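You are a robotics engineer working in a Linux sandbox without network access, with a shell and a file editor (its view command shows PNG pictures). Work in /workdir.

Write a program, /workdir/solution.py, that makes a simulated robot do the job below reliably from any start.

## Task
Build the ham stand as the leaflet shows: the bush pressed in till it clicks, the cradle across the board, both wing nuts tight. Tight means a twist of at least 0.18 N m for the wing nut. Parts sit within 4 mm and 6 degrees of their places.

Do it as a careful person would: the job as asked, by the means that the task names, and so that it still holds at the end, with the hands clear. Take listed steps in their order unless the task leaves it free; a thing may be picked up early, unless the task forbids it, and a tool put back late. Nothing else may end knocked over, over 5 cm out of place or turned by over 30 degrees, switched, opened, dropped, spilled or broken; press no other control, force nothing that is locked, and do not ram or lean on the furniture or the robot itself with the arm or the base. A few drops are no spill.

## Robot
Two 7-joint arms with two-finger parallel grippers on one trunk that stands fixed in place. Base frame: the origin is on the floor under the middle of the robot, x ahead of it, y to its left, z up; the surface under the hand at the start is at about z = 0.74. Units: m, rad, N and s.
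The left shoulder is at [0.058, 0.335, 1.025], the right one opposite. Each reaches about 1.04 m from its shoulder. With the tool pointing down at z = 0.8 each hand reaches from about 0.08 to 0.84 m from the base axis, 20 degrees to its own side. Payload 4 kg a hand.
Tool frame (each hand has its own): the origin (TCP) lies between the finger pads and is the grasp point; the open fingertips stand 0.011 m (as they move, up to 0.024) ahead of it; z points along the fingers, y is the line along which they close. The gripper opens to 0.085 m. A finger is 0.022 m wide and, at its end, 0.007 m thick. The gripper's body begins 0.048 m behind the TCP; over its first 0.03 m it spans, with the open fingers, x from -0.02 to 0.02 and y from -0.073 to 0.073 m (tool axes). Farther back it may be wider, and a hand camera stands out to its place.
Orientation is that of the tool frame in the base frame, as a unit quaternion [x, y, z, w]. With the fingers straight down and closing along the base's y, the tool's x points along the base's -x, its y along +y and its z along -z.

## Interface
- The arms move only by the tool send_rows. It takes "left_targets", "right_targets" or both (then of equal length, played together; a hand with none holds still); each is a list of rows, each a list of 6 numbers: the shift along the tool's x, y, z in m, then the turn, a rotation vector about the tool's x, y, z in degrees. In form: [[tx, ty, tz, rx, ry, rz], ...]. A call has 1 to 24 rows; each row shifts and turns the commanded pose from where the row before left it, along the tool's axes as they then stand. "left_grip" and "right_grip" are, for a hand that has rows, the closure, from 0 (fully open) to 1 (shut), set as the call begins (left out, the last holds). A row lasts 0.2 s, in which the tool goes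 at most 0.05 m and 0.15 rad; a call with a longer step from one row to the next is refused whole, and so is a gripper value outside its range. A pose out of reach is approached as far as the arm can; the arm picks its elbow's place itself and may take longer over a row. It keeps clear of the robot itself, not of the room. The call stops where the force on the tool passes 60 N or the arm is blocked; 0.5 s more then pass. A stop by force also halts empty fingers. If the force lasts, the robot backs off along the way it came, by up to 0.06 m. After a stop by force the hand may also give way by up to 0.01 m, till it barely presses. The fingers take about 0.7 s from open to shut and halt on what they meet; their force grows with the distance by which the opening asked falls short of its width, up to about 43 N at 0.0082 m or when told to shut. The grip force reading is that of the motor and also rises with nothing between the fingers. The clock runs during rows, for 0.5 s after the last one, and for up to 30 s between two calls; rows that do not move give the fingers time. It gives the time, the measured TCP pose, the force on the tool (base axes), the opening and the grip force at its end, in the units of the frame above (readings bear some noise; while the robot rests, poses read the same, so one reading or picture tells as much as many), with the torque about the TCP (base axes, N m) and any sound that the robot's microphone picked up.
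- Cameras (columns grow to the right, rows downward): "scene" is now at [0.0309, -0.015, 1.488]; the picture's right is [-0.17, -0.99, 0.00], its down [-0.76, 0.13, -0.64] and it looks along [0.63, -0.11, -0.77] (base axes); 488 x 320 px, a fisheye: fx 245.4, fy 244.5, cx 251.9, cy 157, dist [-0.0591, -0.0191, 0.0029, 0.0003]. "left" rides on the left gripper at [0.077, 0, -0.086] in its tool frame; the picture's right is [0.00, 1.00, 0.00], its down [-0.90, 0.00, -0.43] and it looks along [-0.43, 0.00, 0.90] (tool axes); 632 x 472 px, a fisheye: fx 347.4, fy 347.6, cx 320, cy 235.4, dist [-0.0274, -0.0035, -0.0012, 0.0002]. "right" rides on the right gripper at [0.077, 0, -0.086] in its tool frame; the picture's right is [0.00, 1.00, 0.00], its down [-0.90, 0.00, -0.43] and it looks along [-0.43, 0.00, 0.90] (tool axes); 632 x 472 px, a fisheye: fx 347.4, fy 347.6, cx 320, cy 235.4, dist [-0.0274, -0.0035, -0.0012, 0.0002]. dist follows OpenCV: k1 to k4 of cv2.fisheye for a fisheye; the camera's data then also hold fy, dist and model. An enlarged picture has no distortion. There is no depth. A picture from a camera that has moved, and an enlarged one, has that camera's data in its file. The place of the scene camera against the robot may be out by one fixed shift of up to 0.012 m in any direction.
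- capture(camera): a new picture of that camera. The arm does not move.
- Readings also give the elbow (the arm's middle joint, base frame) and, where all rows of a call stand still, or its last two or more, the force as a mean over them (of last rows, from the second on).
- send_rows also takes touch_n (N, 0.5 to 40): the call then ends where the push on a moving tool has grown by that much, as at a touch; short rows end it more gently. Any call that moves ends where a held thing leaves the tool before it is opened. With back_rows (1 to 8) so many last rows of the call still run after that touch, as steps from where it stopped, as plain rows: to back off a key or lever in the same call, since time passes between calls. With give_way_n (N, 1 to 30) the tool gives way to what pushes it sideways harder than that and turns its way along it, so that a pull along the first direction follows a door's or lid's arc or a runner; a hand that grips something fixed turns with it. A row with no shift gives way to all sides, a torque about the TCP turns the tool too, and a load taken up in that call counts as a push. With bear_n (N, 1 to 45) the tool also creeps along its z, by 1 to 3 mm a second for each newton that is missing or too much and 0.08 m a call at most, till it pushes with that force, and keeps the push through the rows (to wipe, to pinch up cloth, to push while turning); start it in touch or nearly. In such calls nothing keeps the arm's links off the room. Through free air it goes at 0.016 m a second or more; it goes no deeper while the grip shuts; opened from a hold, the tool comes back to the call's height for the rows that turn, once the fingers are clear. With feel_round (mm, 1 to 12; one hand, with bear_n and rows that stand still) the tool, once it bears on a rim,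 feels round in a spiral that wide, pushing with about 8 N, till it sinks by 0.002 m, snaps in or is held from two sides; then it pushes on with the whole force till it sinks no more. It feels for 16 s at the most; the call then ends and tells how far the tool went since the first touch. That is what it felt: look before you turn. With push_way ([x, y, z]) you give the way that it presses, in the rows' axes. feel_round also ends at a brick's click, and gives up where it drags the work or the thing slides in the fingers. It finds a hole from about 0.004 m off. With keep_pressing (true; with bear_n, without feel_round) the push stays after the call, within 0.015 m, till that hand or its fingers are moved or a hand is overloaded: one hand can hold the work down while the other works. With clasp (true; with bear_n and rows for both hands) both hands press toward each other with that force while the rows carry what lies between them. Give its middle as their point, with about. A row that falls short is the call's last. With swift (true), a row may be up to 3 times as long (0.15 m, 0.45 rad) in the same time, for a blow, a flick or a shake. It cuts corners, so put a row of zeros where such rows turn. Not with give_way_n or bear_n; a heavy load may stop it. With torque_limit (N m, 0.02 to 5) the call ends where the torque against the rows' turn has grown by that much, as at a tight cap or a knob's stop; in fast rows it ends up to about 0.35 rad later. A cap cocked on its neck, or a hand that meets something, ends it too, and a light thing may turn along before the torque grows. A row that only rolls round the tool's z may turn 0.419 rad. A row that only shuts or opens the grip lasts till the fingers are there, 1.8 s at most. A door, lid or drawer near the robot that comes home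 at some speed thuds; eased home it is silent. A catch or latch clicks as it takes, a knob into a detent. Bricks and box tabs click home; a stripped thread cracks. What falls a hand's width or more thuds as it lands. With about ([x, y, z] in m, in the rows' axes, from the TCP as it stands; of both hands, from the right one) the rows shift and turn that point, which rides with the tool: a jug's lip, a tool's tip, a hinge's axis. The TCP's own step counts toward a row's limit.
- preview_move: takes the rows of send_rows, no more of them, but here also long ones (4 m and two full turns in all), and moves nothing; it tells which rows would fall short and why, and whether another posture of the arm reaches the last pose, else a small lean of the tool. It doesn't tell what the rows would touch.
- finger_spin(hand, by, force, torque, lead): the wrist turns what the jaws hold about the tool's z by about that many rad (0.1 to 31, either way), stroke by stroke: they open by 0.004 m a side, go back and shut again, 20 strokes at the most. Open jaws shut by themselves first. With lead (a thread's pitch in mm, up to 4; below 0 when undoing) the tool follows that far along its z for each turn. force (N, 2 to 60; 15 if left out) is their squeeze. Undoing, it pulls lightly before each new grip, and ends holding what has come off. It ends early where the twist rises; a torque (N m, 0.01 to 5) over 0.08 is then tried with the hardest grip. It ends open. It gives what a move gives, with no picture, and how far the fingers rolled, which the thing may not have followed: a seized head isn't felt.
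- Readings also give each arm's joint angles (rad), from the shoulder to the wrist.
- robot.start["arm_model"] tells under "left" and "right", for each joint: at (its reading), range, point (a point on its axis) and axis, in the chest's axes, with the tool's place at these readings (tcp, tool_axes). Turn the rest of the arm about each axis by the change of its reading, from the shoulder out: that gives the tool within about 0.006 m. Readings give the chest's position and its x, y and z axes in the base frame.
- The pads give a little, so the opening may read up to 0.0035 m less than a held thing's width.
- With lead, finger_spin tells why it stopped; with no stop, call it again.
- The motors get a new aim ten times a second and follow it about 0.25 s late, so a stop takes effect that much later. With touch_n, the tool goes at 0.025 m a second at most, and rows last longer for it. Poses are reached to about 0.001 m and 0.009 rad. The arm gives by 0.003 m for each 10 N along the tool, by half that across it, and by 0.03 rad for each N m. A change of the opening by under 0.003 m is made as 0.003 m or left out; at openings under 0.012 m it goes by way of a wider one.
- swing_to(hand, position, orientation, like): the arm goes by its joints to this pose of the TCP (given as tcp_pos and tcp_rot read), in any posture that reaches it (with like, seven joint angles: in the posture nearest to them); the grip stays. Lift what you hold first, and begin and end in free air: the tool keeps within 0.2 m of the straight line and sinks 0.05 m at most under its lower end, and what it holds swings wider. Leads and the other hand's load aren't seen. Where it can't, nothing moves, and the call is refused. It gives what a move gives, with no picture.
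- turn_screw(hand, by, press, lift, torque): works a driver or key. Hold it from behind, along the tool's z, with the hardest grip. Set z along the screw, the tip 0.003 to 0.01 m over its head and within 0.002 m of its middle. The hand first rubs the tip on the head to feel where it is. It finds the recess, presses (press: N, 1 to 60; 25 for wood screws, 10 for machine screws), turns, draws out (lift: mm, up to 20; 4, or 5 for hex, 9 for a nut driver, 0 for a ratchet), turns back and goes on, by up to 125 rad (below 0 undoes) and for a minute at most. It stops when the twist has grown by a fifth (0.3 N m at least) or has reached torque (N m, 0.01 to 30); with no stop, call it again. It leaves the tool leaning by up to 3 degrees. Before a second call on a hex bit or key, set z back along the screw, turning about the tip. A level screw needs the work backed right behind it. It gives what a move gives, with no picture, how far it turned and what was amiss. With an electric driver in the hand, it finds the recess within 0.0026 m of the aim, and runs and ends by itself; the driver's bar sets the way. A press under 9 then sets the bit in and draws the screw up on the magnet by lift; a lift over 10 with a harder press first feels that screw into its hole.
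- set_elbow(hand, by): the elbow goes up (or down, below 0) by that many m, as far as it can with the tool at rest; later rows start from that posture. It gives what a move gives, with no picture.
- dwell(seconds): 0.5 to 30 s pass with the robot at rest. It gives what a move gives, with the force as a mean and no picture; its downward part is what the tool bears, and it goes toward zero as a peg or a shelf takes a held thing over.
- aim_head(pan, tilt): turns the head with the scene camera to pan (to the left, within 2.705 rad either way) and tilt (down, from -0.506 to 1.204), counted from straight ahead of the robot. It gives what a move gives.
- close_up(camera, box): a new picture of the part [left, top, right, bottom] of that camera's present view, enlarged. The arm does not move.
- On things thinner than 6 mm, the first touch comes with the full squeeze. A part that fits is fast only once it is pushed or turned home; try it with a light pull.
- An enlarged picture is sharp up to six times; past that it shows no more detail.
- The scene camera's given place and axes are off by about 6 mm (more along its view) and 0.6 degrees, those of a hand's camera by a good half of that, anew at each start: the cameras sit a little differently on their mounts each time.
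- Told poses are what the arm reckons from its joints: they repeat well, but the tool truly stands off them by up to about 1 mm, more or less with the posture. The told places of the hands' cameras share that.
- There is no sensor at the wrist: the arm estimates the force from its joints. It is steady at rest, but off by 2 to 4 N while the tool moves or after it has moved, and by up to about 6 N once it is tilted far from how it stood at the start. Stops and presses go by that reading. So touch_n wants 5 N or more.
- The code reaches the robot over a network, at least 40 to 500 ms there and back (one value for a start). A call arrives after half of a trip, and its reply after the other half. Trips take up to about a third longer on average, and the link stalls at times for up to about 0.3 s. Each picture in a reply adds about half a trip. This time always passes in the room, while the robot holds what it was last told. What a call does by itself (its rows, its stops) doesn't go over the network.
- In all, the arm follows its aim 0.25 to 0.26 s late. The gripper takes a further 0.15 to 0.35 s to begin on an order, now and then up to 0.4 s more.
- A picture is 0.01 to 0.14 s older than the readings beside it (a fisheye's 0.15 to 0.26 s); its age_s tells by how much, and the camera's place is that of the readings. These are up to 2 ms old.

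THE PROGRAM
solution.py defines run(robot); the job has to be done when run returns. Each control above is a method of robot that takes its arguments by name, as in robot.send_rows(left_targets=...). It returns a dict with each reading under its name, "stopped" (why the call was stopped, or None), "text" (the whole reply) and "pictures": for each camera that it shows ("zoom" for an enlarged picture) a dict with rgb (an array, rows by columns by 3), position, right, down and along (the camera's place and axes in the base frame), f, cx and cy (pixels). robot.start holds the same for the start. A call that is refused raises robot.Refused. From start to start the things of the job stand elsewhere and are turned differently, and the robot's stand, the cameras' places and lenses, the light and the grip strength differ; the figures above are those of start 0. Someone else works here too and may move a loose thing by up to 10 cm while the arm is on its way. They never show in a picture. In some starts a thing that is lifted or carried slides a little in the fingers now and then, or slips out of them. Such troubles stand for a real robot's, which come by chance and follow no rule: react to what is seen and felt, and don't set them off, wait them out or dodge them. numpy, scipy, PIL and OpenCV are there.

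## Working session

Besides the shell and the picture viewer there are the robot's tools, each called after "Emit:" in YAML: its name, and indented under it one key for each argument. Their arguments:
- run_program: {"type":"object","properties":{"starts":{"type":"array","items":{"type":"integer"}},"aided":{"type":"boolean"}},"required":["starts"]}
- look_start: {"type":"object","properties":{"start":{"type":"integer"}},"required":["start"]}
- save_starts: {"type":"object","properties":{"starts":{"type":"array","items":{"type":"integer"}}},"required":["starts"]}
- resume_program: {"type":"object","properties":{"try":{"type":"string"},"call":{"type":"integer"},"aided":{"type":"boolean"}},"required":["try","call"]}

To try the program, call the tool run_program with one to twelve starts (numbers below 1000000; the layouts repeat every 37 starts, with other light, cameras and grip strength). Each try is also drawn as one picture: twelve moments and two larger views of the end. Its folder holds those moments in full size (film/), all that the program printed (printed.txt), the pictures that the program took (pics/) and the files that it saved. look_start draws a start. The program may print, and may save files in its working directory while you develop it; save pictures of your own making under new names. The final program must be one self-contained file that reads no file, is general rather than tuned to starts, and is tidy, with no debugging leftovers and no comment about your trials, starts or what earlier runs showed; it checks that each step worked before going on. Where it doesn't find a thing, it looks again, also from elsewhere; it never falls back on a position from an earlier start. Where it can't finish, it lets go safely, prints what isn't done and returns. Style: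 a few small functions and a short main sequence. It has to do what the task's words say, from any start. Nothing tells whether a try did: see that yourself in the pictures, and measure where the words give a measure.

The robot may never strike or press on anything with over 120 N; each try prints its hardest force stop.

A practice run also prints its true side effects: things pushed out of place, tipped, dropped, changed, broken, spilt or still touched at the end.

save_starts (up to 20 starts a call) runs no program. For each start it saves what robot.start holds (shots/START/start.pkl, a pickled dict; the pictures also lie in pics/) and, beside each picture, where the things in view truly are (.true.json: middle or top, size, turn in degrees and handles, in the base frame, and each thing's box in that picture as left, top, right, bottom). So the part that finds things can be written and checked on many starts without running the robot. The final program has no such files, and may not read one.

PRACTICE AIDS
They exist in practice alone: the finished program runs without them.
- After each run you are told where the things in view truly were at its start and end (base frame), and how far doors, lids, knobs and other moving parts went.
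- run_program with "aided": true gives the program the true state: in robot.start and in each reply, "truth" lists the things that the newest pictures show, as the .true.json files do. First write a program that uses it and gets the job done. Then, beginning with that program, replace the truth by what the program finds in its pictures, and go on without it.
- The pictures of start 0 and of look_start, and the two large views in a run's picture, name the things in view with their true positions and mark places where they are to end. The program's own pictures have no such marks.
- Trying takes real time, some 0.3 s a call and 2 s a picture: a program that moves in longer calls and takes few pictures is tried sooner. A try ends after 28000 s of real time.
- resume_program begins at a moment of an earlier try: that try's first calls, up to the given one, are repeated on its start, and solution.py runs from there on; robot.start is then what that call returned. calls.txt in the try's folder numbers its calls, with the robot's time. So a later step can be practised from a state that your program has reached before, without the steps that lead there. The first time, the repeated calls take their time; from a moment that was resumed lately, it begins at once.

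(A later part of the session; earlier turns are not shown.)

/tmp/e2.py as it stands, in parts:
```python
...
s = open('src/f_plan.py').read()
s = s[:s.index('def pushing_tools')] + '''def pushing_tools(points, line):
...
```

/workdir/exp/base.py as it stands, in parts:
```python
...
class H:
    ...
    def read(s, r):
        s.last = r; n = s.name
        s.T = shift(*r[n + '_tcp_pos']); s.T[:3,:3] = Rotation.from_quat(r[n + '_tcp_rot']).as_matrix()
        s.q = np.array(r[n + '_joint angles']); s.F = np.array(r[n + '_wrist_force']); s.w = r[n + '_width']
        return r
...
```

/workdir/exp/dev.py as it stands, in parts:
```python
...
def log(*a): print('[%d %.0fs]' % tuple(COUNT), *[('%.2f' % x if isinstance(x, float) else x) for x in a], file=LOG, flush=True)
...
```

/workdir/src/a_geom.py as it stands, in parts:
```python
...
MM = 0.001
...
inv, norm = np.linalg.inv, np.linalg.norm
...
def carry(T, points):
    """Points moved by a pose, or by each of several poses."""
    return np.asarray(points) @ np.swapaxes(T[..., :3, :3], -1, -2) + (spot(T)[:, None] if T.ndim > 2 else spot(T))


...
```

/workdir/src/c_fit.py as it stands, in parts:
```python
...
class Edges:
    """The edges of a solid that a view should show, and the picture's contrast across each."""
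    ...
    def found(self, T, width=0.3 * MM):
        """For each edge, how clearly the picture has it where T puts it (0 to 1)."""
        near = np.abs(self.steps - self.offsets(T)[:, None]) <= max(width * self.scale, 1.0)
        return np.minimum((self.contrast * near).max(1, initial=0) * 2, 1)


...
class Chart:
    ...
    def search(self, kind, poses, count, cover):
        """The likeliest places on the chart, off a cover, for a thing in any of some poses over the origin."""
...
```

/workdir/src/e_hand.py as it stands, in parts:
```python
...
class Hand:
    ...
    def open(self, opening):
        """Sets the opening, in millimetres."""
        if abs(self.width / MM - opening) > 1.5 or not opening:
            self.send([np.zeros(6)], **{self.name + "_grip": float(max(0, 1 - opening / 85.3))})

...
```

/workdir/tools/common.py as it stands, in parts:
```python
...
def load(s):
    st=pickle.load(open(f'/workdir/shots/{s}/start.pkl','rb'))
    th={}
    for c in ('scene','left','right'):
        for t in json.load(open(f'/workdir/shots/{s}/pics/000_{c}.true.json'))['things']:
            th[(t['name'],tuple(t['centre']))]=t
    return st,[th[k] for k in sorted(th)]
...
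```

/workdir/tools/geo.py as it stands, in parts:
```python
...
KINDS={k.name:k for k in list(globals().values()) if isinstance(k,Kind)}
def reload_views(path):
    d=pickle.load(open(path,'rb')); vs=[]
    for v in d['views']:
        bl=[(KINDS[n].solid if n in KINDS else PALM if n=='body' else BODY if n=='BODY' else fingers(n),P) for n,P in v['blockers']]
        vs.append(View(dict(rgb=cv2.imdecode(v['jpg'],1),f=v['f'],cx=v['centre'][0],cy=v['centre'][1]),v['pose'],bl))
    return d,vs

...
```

```bash
cd /workdir && cat > /tmp/w.py <<'EOF'
exec(open('tools/geo.py').read())
import re,os,scipy.linalg as sl
out=[]
runs=[d for d in sorted(glob.glob('runs/0[34]*')) if os.path.exists(d+'/log.txt') and int(d[5:8])>=38 and not '042' in d]
runs=runs[int(sys.argv[1])::2]
for d in runs:
    L=open(d+'/log.txt').read().split('\n'); ms=[]; good=[]
    for i,l in enumerate(L):
        m=re.search(r'(v\d+) measure (.*) match (\S+)',l)
        if m: ms.append([m.group(1),m.group(2),float(m.group(3)),i])
        if ' gripped ' in l and not any('missed' in x for x in L[i:i+4]):
            j=len(ms)-1; grp=[j]
            while j>0 and L[ms[j-1][3]].split(']')[0]==L[ms[j][3]].split(']')[0]: j-=1; grp.append(j)
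            good.append(max(grp,key=lambda k:ms[k][2]))
    P={}
    def get(k):
        if k not in P: P[k]=pickle.load(open('%s/%s.pkl'%(d,ms[k][0]),'rb'))['T']
        return P[k]
    for k,(v,name,match,i) in enumerate(ms):
        if match<0.55: continue
        kind=KINDS[name]; T=get(k); mid=carry(T,kind.solid.middle)
        if name=='cradle' and int(d[5:8])<40: continue
        dist=min([norm(mid-carry(get(g),kind.solid.middle)) for g in good if ms[g][1]==name]+[1])
        dd,vs=reload_views('%s/%s.pkl'%(d,v)); es=[Edges(x,kind.solid,T) for x in vs]
        rec=[(e.found(T),e.across,e.framed,e.points) for e in es]
        out.append(dict(run=d[5:],v=v,name=name,match=match,dist=dist/MM,n=len(vs),rec=rec,grip=k in good,mid=mid))
pickle.dump(out,open('/tmp/w%s.pkl'%sys.argv[1],'wb'))
EOF
time (python3 /tmp/w.py 0 & python3 /tmp/w.py 1; wait)
cat > /tmp/w2.py <<'EOF'
import pickle,numpy as np,scipy.linalg as sl
R=pickle.load(open('/tmp/w0.pkl','rb'))+pickle.load(open('/tmp/w1.pkl','rb'))
def weak(rec):
    w=[];n=[]
    for f,a,fr,p in rec:
        if len(f)<3: continue
        A=a.T@a+1.0*np.eye(2); B=(a*f[:,None]).T@a
        w.append(sl.eigh(B,A,eigvals_only=True)[0]); n.append(len(f))
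    return np.average(w,weights=n) if w else 0
for r in R: r['weak']=weak(r['rec'])
for name in sorted({r['name'] for r in R}):
    for n in (1,2):
        t=np.array([[r['match'],r['weak']] for r in R if r['name']==name and r['dist']<9 and r['n']==n]).reshape(-1,2)
        f=sorted([(round(r['weak'],2),r['match']) for r in R if r['name']==name and r['dist']>25 and r['n']==n and r['match']>.65],reverse=True)
        print(name,n,'true',len(t),'lowest weak',np.round(np.sort(t[:,1])[:7],2),'med',np.round(np.median(t,0),2) if len(t) else '', '| false',len(f),[(float(a),b) for a,b in f[:7]])
pickle.dump(R,open('/tmp/wR.pkl','wb'))
EOF
python3 /tmp/w2.py
```

```text
bar 1 true 14 lowest weak [0.77 0.85 0.86 0.87 0.88 0.92 0.93] med [0.97 0.93] | false 0 []
bar 2 true 33 lowest weak [0.7  0.72 0.74 0.74 0.74 0.75 0.77] med [0.94 0.88] | false 0 []
brace 1 true 5 lowest weak [0.91 0.95 0.98 0.98 0.98] med [1.   0.98] | false 30 [(0.79, 0.8), (0.74, 0.8), (0.65, 0.91), (0.63, 0.74), (0.63, 0.73), (0.59, 0.74), (0.58, 0.84)]
brace 2 true 40 lowest weak [0.77 0.78 0.78 0.79 0.8  0.8  0.81] med [0.94 0.88] | false 8 [(0.63, 0.83), (0.42, 0.67), (0.34, 0.72), (0.15, 0.79), (0.14, 0.75), (0.13, 0.79), (0.1, 0.68)]
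bush 1 true 22 lowest weak [0.57 0.66 0.67 0.69 0.69 0.7  0.83] med [0.93 0.91] | false 4 [(0.96, 0.98), (0.87, 0.9), (0.61, 0.66), (0.12, 0.72)]
bush 2 true 30 lowest weak [0.55 0.57 0.85 0.86 0.88 0.89 0.89] med [0.95 0.92] | false 4 [(0.94, 0.95), (0.94, 0.95), (0.92, 0.95), (0.86, 0.92)]
cradle 1 true 8 lowest weak [0.55 0.61 0.77 0.77 0.82 0.83 0.84] med [0.85 0.8 ] | false 0 []
cradle 2 true 16 lowest weak [0.57 0.58 0.77 0.77 0.78 0.79 0.8 ] med [0.85 0.8 ] | false 8 [(0.93, 0.94), (0.92, 0.93), (0.91, 0.92), (0.9, 0.94), (0.9, 0.93), (0.88, 0.89), (0.76, 0.86)]
dish 1 true 14 lowest weak [0.67 0.68 0.72 0.74 0.81 0.84 0.85] med [0.91 0.86] | false 1 [(0.6, 0.74)]
dish 2 true 31 lowest weak [0.55 0.62 0.64 0.64 0.65 0.67 0.69] med [0.85 0.74] | false 11 [(0.8, 0.86), (0.76, 0.83), (0.75, 0.87), (0.75, 0.86), (0.69, 0.79), (0.66, 0.77), (0.65, 0.76)]
holder 1 true 0 lowest weak [] med  | false 6 [(0.87, 0.94), (0.79, 0.93), (0.75, 0.92), (0.73, 0.85), (0.69, 0.9), (0.68, 0.9)]
holder 2 true 0 lowest weak [] med  | false 5 [(0.82, 0.93), (0.79, 0.84), (0.77, 0.86), (0.73, 0.9), (0.63, 0.86)]
saddle 1 true 16 lowest weak [0.83 0.88 0.88 0.89 0.89 0.89 0.9 ] med [0.92 0.91] | false 0 []
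saddle 2 true 35 lowest weak [0.72 0.78 0.8  0.81 0.84 0.85 0.85] med [0.91 0.9 ] | false 0 []
sleeve 1 true 29 lowest weak [0.69 0.7  0.75 0.75 0.78 0.79 0.82] med [0.93 0.89] | false 1 [(0.53, 0.74)]
sleeve 2 true 59 lowest weak [0.66 0.67 0.72 0.73 0.74 0.75 0.77] med [0.92 0.88] | false 0 []
upright 1 true 62 lowest weak [0.49 0.5  0.51 0.55 0.59 0.63 0.63] med [0.84 0.81] | false 0 []
upright 2 true 166 lowest weak [0.09 0.1  0.1  0.12 0.33 0.45 0.53] med [0.8 0.8] | false 0 []
wing nut 1 true 98 lowest weak [0.25 0.27 0.27 0.49 0.5  0.58 0.62] med [0.9  0.86] | false 3 [(0.98, 0.94), (0.95, 0.89), (0.95, 0.87)]
wing nut 2 true 265 lowest weak [0.26 0.28 0.33 0.33 0.36 0.39 0.4 ] med [0.91 0.89] | false 15 [(0.93, 0.87), (0.92, 0.93), (0.91, 0.94), (0.91, 0.89), (0.9, 0.88), (0.89, 0.91), (0.89, 0.87)]
real	0m33.034s
user	0m57.557s
sys	0m1.383s
```

```bash
cd /workdir && wc -l src/*.py && cat src/c_fit.py
```

```text
  216 src/a_geom.py
  177 src/b_parts.py
  259 src/c_fit.py
   85 src/d_arm.py
  321 src/e_hand.py
  118 src/f_plan.py
   57 src/g_bench.py
  438 src/h_skills.py
  143 src/i_survey.py
   90 src/j_main.py
    7 src/z_run.py
 1911 total


# ---------------------------------------------------------------- pictures

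def sectors(directions):
    """Which of eight ways each line runs."""
    return np.round(np.arctan2(directions[:, 1], directions[:, 0]) * 8 / np.pi).astype(int) % 8


def edge_layers(dx, dy):
    """Where a picture with these gradients has a crisp edge (0 to 1), for each of the eight ways."""
    xx, xy, yy = (np.einsum("ijk,ijk->ij", a, b) for a, b in ((dx, dx), (dx, dy), (dy, dy)))
    ways = np.arange(8, dtype=np.float32) * np.pi / 8
    along = [np.sqrt(np.abs(xx * c * c + xy * (2 * c * s) + yy * s * s)) for c, s in zip(np.cos(ways), np.sin(ways))]
    slopes = [np.maximum(along[k - 4] - along[k], 0) for k in range(8)]
    crisp = [np.maximum(slope - 0.7 * cv2.blur(slope, (7, 7)), 0) for slope in slopes]
    return [cv2.dilate(slope / (slope + 0.2), np.ones((3, 3), np.uint8)) for slope in crisp]


def hidden(points, eye, shapes):
    """Which points are hidden from the eye by some solids at their poses."""
    gone = np.zeros(len(points), bool)
    for solid, T in shapes:
        gone[~gone] = solid.hides(carry(inv(T), points[~gone]), carry(inv(T), eye))
    return gone


class View:
    """An enlarged picture, with the pose of its camera and the solids that may stand in the way."""

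    def __init__(self, picture, pose, blockers=()):
        self.rgb, self.f = picture["rgb"], picture["f"]
        self.centre = np.array([picture["cx"], picture["cy"]])
        self.pose, self.blockers = pose, list(blockers)
        self.tone = cv2.GaussianBlur(np.sqrt(self.rgb.astype(np.float32) + 8), (0, 0), 1.0)

    @lru_cache(12)
    def layers(self, shrink):
        """The edges of each direction in a shrunken copy."""
        dy, dx = np.gradient(cv2.resize(self.tone, None, fx=shrink, fy=shrink, interpolation=cv2.INTER_AREA), axis=(0, 1))
        return np.array([cv2.blur(layer, (3, 3)) for layer in edge_layers(dx, dy)])

    def pixels(self, points):
        local = carry(inv(self.pose), points)
        return self.f * local[..., :2] / np.maximum(local[..., 2:], 0.01) + self.centre

    def shows(self, pixels, margin=3):
        return np.all((pixels > margin) & (pixels < np.array(self.rgb.shape[1::-1]) - 1 - margin), -1)

    def sample(self, image, pixels):
        pixels = pixels.astype(np.float32)
        return cv2.remap(image, pixels[..., 0], pixels[..., 1], cv2.INTER_LINEAR, borderMode=cv2.BORDER_REPLICATE)

    def tint(self, kind, T):
        """How well the top of a thing at a pose shows in its own tint (0 to 1)."""
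        points = kind.top(T)
        shown = self.shows(self.pixels(points)) & ~hidden(points, spot(self.pose), self.blockers)
        return np.mean(shown * tinted(self.sample(self.tone, self.pixels(points)[None]), kind.tint))

    def cover(self, shapes):
        """The part of the picture that some solids take up (0 or 1)."""
        mask = np.zeros(self.rgb.shape[:2], np.float32)
        for solid, T in shapes:
            pixels = self.pixels(carry(T, solid.skin))
            mask[tuple(pixels[self.shows(pixels)].astype(int).T[::-1])] = 1
        return cv2.morphologyEx(mask, cv2.MORPH_CLOSE, np.ones((5, 5), np.uint8))

    def scale(self, point):
        """Pixels to the metre at a point."""
        return self.f / max(carry(inv(self.pose), point)[2], 0.01)


class Edges:
    """The edges of a solid that a view should show, and the picture's contrast across each."""

    def __init__(self, view, solid, T):
        eye = spot(view.pose)
        points, tangents = solid.seen_from(carry(inv(T), eye))
        keep = view.shows(view.pixels(carry(T, points)))
        self.framed = keep.sum()
        others = [(shape, place) for shape, place in view.blockers
                  if shape is not solid or norm(spot(place) - spot(T)) > solid.size / 4]
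        keep[keep] = ~hidden(carry(T, points[keep]), eye, others)
        self.view, self.points = view, points[keep]
        self.scale = view.scale(carry(T, self.points.mean(0) if keep.any() else solid.middle))
        self.origin = view.pixels(carry(T, self.points))
        along = view.pixels(carry(T, self.points + tangents[keep] * MM)) - self.origin
        along /= norm(along, axis=1)[:, None] + 1e-9
        self.across = np.c_[-along[:, 1], along[:, 0]]
        span = min(int(1.5 * MM * self.scale), 50) + 6
        self.steps = np.arange(-span, span + 1.0)
        self.contrast = self.profile(along) if len(self.points) else np.zeros((0, len(self.steps)))

    def profile(self, along):
        grid = self.origin[:, None] + self.across[:, None] * self.steps[:, None]
        tone = sum(self.view.sample(self.view.tone, grid + k * along[:, None]) for k in (-2, 0, 2)) / 3
        slope = norm(np.gradient(tone, axis=1), axis=2)
        crisp = np.maximum(slope - cv2.blur(slope, (11, 1)), 0)
        return crisp / (crisp + 0.25)

    def scores(self, poses, cell):
        """Roughly how well the picture has the edges where each of many poses puts them."""
        if not len(self.points):
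            return np.zeros(len(poses))
        shrink = min(1, 2 ** (np.round(-2 * np.log2(cell * self.scale)) / 2))
        layers = self.view.layers(shrink)
        points, across = thinned(self.points, 100), thinned(self.across, 100)
        pixels = self.view.pixels(carry(poses.astype(np.float32), points.astype(np.float32)))
        column, row = np.clip((pixels + 0.5) * shrink, 0, np.array(layers.shape[:0:-1]) - 1).astype(int).T
        return layers[sectors(across[:, ::-1] * [1, -1])[:, None], row, column].mean(0)

    def offsets(self, T):
        return np.sum((self.view.pixels(carry(T, self.points)) - self.origin) * self.across, 1)

    def pulls(self, T, width):
        """How far each edge wants to go (m), how surely, and how a shift and turn of T would move it."""
        gaps = self.steps - self.offsets(T)[:, None]
        weight = self.contrast ** 3 * np.exp(-0.5 * (gaps / max(width * self.scale, 1.3)) ** 2)
        total = weight.sum(1) + 1e-9
        world = carry(T, self.points)
        local = carry(inv(self.view.pose), world)
        slope = np.c_[self.across, -np.sum(self.across * local[:, :2], 1) / local[:, 2]] / local[:, 2:]
        slope = slope @ self.view.pose[:3, :3].T * self.view.f / self.scale
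        return ((weight * gaps).sum(1) / total / self.scale, total / (total + 0.1),
                np.c_[slope, np.cross(world - spot(T), slope)])

    def found(self, T, width=0.3 * MM):
        """For each edge, how clearly the picture has it where T puts it (0 to 1)."""
        near = np.abs(self.steps - self.offsets(T)[:, None]) <= max(width * self.scale, 1.0)
        return np.minimum((self.contrast * near).max(1, initial=0) * 2, 1)


def freedom(mm, degrees, axes=np.eye(4), pivot=np.zeros(3)):
    """The stiffness that ties a fit to its first guess: its play along some axes, and about them at a pivot."""
    play = np.r_[np.broadcast_to(mm, 3) * MM, np.radians(np.broadcast_to(degrees, 3))]
    lever = np.eye(6)
    lever[:3, 3:] = np.cross(pivot, np.eye(3))
    lever = np.kron(np.eye(2), axes[:3, :3].T) @ lever
    return lever.T @ np.diag(play ** -2.0) @ lever


Fit = namedtuple("Fit", "pose match evidence")


def nudged(T, six):
    return at(spot(T) + six[:3], twist(six) @ T)


def sweep(edges, guess, tie, seed):
    """The likeliest pose within the play of a tie, found by trying many, ever closer round the best."""
    spread, dice, best = np.linalg.cholesky(inv(tie)), np.random.default_rng(seed), np.zeros((1, 6))
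    for scatter, cell, count in ((1, 0.8 * MM, 2500), (0.3, 0.45 * MM, 1200), (0.12, 0.25 * MM, 600)):
        tries = best[dice.integers(len(best), size=count)] + scatter * dice.standard_normal((count, 6))
        moves = tries @ spread.T
        poses = np.tile(guess, (count, 1, 1))
        poses[:, :3, :3] = Rotation.from_rotvec(moves[:, 3:]).as_matrix() @ guess[:3, :3]
        poses[:, :3, 3] += moves[:, :3]
        scores = np.mean([e.scores(poses, cell) for e in edges], 0) - 0.002 * np.sum(tries ** 2, 1)
        best = tries[np.argsort(-scores)[:25]]
    return poses[scores.argmax()]


def refine(edges, T, guess, tie):
    for width in np.geomspace(0.6 * MM, 0.15 * MM, 8):
        stiffness, force = tie.copy(), -tie @ np.r_[spot(T) - spot(guess), untwist(T @ inv(guess))[3:]]
        for e in edges:
            gap, sure, lever = e.pulls(T, width)
            weight = sure * 12 / max(len(gap), 40) / max(width / 2, 0.15 * MM, 0.5 / e.scale) ** 2
            stiffness += lever.T @ (lever * weight[:, None])
            force += lever.T @ (weight * gap)
        T = nudged(T, np.linalg.solve(stiffness, force))
    found = np.concatenate([e.found(T) for e in edges])
    return Fit(T, found.sum() / max(len(found), 25, 0.25 * sum(e.framed for e in edges)), np.sum(found - 0.4))


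def fit(views, solid, guess, tie, tries=3):
    """Slides a solid (or one for each view) till its edges lie on the pictures'.

    Gives its pose, the share of its edges that are found, and how much speaks for it in all.
    """
    def edges(T):
        return [Edges(view, shape, T) for view, shape in zip(views, solid if isinstance(solid, list) else [solid] * 2)]

    first = edges(guess)
    starts = [sweep(first, guess, tie, seed) for seed in range(tries)]
    return max((refine(edges(T), T, guess, tie) for T in starts), key=lambda found: found.evidence)


# ---------------------------------------------------------------- searching a picture

class Chart:
    """A view seen from straight above, as level slices that tell where it has edges of each direction, or a tint."""

    def __init__(self, view, centre, half, cell):
        self.view, self.centre, self.cell, self.count = view, centre, cell, int(half / cell)
        ticks = np.arange(-self.count, self.count + 1) * cell
        self.grid = centre + np.stack(np.meshgrid(ticks, ticks, 0, indexing="ij"), -1)[:, :, 0]
        self.tone = cv2.GaussianBlur(view.tone, (0, 0), max(0.5 * cell * view.scale(centre), 0.5))

    @lru_cache(20)
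    def slice(self, level):
        """The tones at a level, and the edges of each direction."""
        pixels = self.view.pixels(self.grid + level * 2 * self.cell * UP)
        tone, shown = self.view.sample(self.tone, pixels), self.view.shows(pixels)[..., None]
        return tone, edge_layers(*(slope * shown for slope in np.gradient(tone, axis=(0, 1))))

    def marks(self, kind, T):
        """The row, column, level and layer of 90 edges of a thing (layers 0 to 7) and 24 spots on its top (layer 8)."""
        eye = spot(self.view.pose) - self.centre
        points, tangents = (thinned(column, 90) for column in kind.solid.seen_from(carry(inv(T), eye)))
        points, tangents = carry(T, points), tangents @ T[:3, :3].T
        tangents -= (points - eye) * tangents[:, 2:] / (points - eye)[:, 2:]
        cells = np.round(np.vstack([points, kind.top(T)]) / self.cell / [1, 1, 2]).astype(int)
        return np.c_[cells, np.r_[sectors(tangents), [8] * 24]]

    def scores(self, kind, poses, margin):
        """How well a kind's edges and tint match for each shift of each pose over the chart, short of a margin."""
        size = 2 * (self.count - margin) + 1
        marks = np.array([self.marks(kind, T) for T in poses]) + [margin, margin, 0, 0]
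        sums = np.zeros((len(poses), 2, size, size), np.float32)
        for level in np.unique(marks[..., 2]):
            tone, edges = self.slice(level)
            layers = [*edges, tinted(tone, kind.tint)]
            for n, m in np.argwhere(marks[..., 2] == level):
                i, j, _, layer = marks[n, m]
                sums[n, layer // 8] += layers[layer][i:i + size, j:j + size]
        return (edges / 90 * (0.5 + tints / 48) for edges, tints in sums)

    def search(self, kind, poses, count, cover):
        """The likeliest places on the chart, off a cover, for a thing in any of some poses over the origin."""
        margin = int(norm(carry(poses, kind.solid.points)[..., :2], axis=2).max() / self.cell) + 2
        peaks, chosen, places = [], [], self.grid[margin:-margin, margin:-margin]
        free = 1 - 0.7 * self.view.sample(cover, self.view.pixels(places + carry(poses[0], kind.solid.middle)))
        for T, scores in zip(poses, self.scores(kind, poses, margin)):
            scores *= free
            tops = np.argwhere(scores == cv2.dilate(scores, np.ones((13, 13), np.uint8)))
            for i, j in tops[np.argsort(-scores[tuple(tops.T)])[:count]]:
                peaks.append((scores[i, j], shift(*places[i, j]) @ T))
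        for _, T in sorted(peaks, key=lambda peak: -peak[0]):
            middle = carry(T, kind.solid.middle)
            if len(chosen) < count and all(norm(middle - carry(C, kind.solid.middle)) > 6 * self.cell or kind.skew(T, C) > 25
                                           for C in chosen):
                chosen.append(T)
        return chosen


def tinted(tone, tint):
    """How well tones keep to a tint (0 to 1): to bounds on the logarithms of red and of blue over green."""
    hue = 2 * np.log(tone[..., ::2] / tone[..., 1:2])
    return np.clip(1 + np.minimum(hue - np.float32(tint[::2]), np.float32(tint[1::2]) - hue).min(-1) / 0.08, 0, 1)


def spy(chart, kind, lays, count, play, known=()):
    """The best sightings of a kind on a chart, off some known solids, as their worth (0 to 1) and pose, the best first."""
    view, sightings = chart.view, []
    for guess in [guess for poses in lays for guess in chart.search(kind, poses, count, view.cover(known))]:
        T, match, _ = fit([view], kind.solid, guess, freedom(play, (1, 1, 3), pivot=guess[:3, :3] @ kind.solid.middle), 1)
        sightings.append((match * (0.5 + 0.5 * view.tint(kind, T)), T))
    return sorted(sightings, key=lambda sighting: -sighting[0])
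```

```bash
cd /workdir && cat src/i_survey.py src/j_main.py src/z_run.py
```

```text
# ---------------------------------------------------------------- finding things

def head_view(robot, points):
    """The scene camera's enlarged picture round some points."""
    lens = robot.capture(camera="scene")["pictures"]["scene"]
    eye = camera_pose(lens)
    return View(close_up(robot, "scene", lens, carry(inv(eye), points), 300, 0), eye)


def find_big(robot, kind, places):
    """Looks for a big thing with the scene camera, at one place after another; gives its pose or None."""
    for x, y in places:
        centre = np.array([x, y, TABLE])
        robot.aim_head(pan=float(np.arctan2(y, x) / 2), tilt=0.7 if kind is LEAFLET else 0.85)
        view = head_view(robot, np.vstack([square(centre, 0.3), centre + UP * (0.35 if kind is LEAFLET else 0)]))
        worth, T = spy(Chart(view, centre, 0.2 + kind.solid.size / 2, 3 * MM), kind, kind.lays(4), 6, 8)[0]
        trace("big", [view], kind.solid, T, worth, T)
        if worth > 0.5:
            ray = carry(T, kind.solid.middle) - spot(view.pose)
            return shift(*ray / ray[2] * (kind.rests[0][2, 3] + TABLE - T[2, 3])) @ levelled(T, STANDING)
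    return None


def spot_board(bench):
    """Finds roughly where the board is with the scene camera."""
    known = bench.board.pose
    pose = find_big(bench.robot, BOARD, [(0.65, 0.07), (0.65, -0.15), (0.65, 0.25), (0.5, 0), (0.8, 0)])
    if pose is None:
        raise Trouble("the board is not to be seen")
    if known is None or norm(spot(pose) - spot(known)) > 30 * MM or swivel(pose, known) > 4:
        bench.shift_board(pose)


def measure_board(bench):
    """Measures the board from above with a hand's camera; gives by how much that mends its place."""
    board, rough = bench.board, spot(bench.board.pose)
    hand = vantage(bench, bench.hands, square(rough, 0.08), FROM_ABOVE)
    if hand:
        bench.shift_board(refit_flat(board, hand.view(board.points, bench.relief(hand).blockers, widest=460)))
    return spot(board.pose) - rough


def find_furniture(bench):
    """Finds the board, the trays at its ends and the leaflet behind it."""
    spot_board(bench)
    x, y = spot(bench.board.pose)[:2]
    for tray, side in zip(bench.trays, (0.33, -0.33)):
        tray.pose = find_big(bench.robot, TRAY, [(x - 0.05, y + side), (x - 0.05, y + 1.4 * side)])
    bench.leaflet.pose = find_big(bench.robot, LEAFLET, [(x + 0.25, y + side) for side in (0, 0.2, -0.2)])
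    mend = shift(*measure_board(bench))
    for thing in [*bench.trays, bench.leaflet]:
        thing.pose = None if thing.pose is None else mend @ thing.pose


def refit_flat(thing, view):
    """Betters the pose of the board or a tray from a wide view."""
    T, match, _ = fit([view], thing.kind.solid, thing.pose, freedom((14, 14, 0.01), (0.002, 0.002, 2)), 8)
    trace("flat", [view], thing.kind.solid, T, match, thing.pose)
    return T if match > SEEN else thing.pose


def confirm(bench, hand, kind, guess):
    """Makes sure of a sighting in a closer picture and in one from aside; gives the pose or None."""
    points, relief = carry(guess, kind.solid.points), bench.relief(hand)
    views = [hand.view(points, relief.blockers)]
    T, match, _ = identify(views, kind, guess, relief)
    trace("cand", kind.name, match, views[0].tint(kind, T), carry(T, kind.solid.middle) / MM)
    if match < SURE or views[0].tint(kind, T) < 0.4:
        return None
    T, match, _ = identify(look(hand, points, relief, views), kind, T, relief)
    over_ground, over_things = hover(kind, T, relief)
    trace("ground", match, over_ground / MM, over_things / MM, in_board(bench.board, kind, T))
    borne = over_ground > -5 * MM and over_things < 15 * MM and not in_board(bench.board, kind, T)
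    return T if match > SURE and borne else None


def in_board(board, kind, T):
    """Whether a pose would put a part well into the wood of the board."""
    points = carry(inv(board.pose) @ raised(T, 3 * MM), kind.solid.points)
    return BOARD.solid.holds(points + square(np.zeros(3), 3 * MM)[:, None]).all(0).any()


def survey(bench, hand, centre, wanted):
    """Looks for the wanted things round a place, the big ones first. One that was lost may lie on others."""
    view = hand.view(square(centre, 0.2), widest=420)
    for tray in bench.trays:
        if tray.pose is not None and norm(spot(tray.pose) - centre) < 0.05:
            tray.pose = refit_flat(tray, view)
    chart = Chart(view, centre, 0.27, 1.2 * MM)
    for kind in sorted({thing.kind for thing in wanted}, key=lambda kind: -kind.solid.size):
        lays = [raised(poses, height * MM) for poses in kind.lays(np.clip(0.4 / kind.solid.size, 3, 15))
                for height in (6, 27)[:1 + bench.stocked]]
        doubts = 0
        for worth, guess in spy(chart, kind, lays, 6, 3, rivals(bench, kind)):
            missing = [thing for thing in wanted if thing.kind is kind and thing.pose is None]
            trace("worth", kind.name, worth, spot(guess) / MM) if missing and (worth > 0.4 or not doubts) else None
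            if not missing or worth < 0.5 or doubts == 3:
                break
            taken = view.sample(view.cover(rivals(bench, kind)), view.pixels(kind.top(guess))[None])
            if taken.mean() < 0.4 and hover(kind, guess, bench.relief(hand))[0] > -12 * MM:
                missing[0].pose = confirm(bench, hand, kind, guess)
                doubts += missing[0].pose is None


def rivals(bench, kind):
    """The shapes of the known things that a sighting of this kind must not be on."""
    return [shape for thing in bench.parts + [bench.holder] for shape in thing.shapes
            if thing.kind is kind or thing.seated or not bench.stocked]


def find_parts(bench, wanted, places):
    """Looks for things at some places, and then all over the table, the nearest places first."""
    middle = spot(bench.board.pose)
    grid = [middle + [x, y, 0] for x, y in product((-0.15, 0.02, 0.19), np.arange(-0.6, 0.7, 0.2))]
    grid.sort(key=lambda point: min(norm(point - place) for place in places[-1:]))
    for place in places + grid:
        if all(thing.pose is not None for thing in wanted if thing.seat is not None):
            return
        centre = np.r_[place[:2], TABLE]
        hand = vantage(bench, bench.hands, square(centre + 30 * MM * UP, 0.08), FROM_ABOVE)
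        if hand:
            survey(bench, hand, centre, [thing for thing in wanted if thing.pose is None])


def find_again(bench, thing):
    """Looks anew at a thing that is in doubt, and searches for it if it has gone."""
    if thing is bench.board:
        for hand in bench.hands:
            hand.park(bench.relief(hand))
        spot_board(bench)
        return measure_board(bench)
    middle, hand = thing.middle, vantage(bench, bench.hands, thing.points, FROM_ASIDE)
    views = look(hand, thing.points, bench.relief(hand)) if hand else []
    found = views and identify(views, thing.kind, thing.pose, bench.relief(thing, *bench.hands))
    if found and found.match > SURE:
        thing.pose = found.pose
        near = norm(thing.middle - carry(bench.board.pose @ thing.seat, thing.kind.solid.middle)) < 12 * MM
        thing.seated = near and sits(thing.kind, thing.pose, find_seat(bench, thing, views))
    else:
        thing.pose, thing.seated = None, False
        find_parts(bench, [thing], [middle])


# ---------------------------------------------------------------- the job

def take_stock(bench):
    """Tunes the hands' cameras and finds everything on the table."""
    for hand in bench.hands:
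        hand.park(bench.relief(hand))
        hand.calibrate()
    find_furniture(bench)
    find_parts(bench, bench.parts + [bench.holder], [spot(tray.pose) for tray in bench.trays if tray.pose is not None])
    for part in (part for part in bench.parts if part.pose is not None):
        if part.kind is CRADLE and part.pose[2, 2] > 0.9 and bench.holder.pose is None:
            bench.holder.pose = part.pose @ shift(z=-2 * MM)
        if part.kind in BATTENS and hover(part.kind, part.pose, bench.relief(part, *bench.hands))[0] > 4 * MM:
            bench.battens[part.kind].pose = shift(*part.middle[:2], TRAY_FLOOR) @ turn("z", heading(part.pose[:3, 0]))
    bench.stocked = True


def advance(bench, part):
    """Does the next thing that a part needs."""
    if part.pose is None:
        find_parts(bench, [part], [spot(bench.board.pose)])
    if part.pose is None:
        raise Trouble(f"the {part.kind.name} is not to be seen")
    if part.seated:
        return (press_home if part.kind is BUSH else screw_down)(bench, part)
    move = next_move(bench, part)
    if not move:
        if bench.mishaps:
            sweep_out(bench, part)
        raise Trouble(f"no hand gets at the {part.kind.name}", part)
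    if pick(bench, move):
        (seat_part if move.seats else set_down)(bench, move.hand, move.goal)
        move.thing.shunned.clear()


def let_go(bench):
    """Empties the hands and takes them up from the things."""
    for hand in bench.hands:
        thing, hand.load = hand.load, None
        if thing:
            bench.doubt(thing)
            hand.open(0)
            hand.load = thing if hand.width > EMPTY else None
        if hand.load:
            put_aside(bench, hand)
        if bench.relief(hand).room(hand.pose[None], hand.hull(), 10)[0] < 10 * MM:
            hand.glide(backed(hand.pose, STANDOFF), pace=15 * MM, touch_n=12)


def next_step(bench):
    """Clears up after a mishap, or else goes on with the first part that is not done."""
    let_go(bench)
    if not bench.stocked:
        take_stock(bench)
    elif bench.doubts:
        find_again(bench, bench.doubts.pop(0))
    else:
        part = bench.undone[0]
        advance(bench, part)
        bench.mishaps *= not part.done
        if not bench.undone:
            bench.doubt(*(part for part in bench.parts if part.kind in (DISH, CRADLE)))


def stand_clear(bench):
    let_go(bench)
    for hand in bench.hands:
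        hand.park(bench.relief(hand))


def attempt(step, bench):
    """Runs a step and gives whether it went well; notes the things that a mishap in it leaves in doubt."""
    try:
        step(bench)
        return True
    except Exception as trouble:
        print(f"Setback: {trouble}.")
        trace("TROUBLE", trouble)
        bench.doubt(*getattr(trouble, "doubts", ()))
        bench.mishaps += 1
        return False


def build(bench):
    for _ in range(120):
        if (bench.undone or bench.doubts) and bench.mishaps < 12:
            attempt(next_step, bench)
    any(attempt(stand_clear, bench) for _ in range(3))


def run(robot):
    bench = Bench(robot)
    build(bench)
    undone = ", ".join(part.kind.name for part in bench.undone)
    print(f"Not done: {undone}." if undone else "The ham stand is built.")
```

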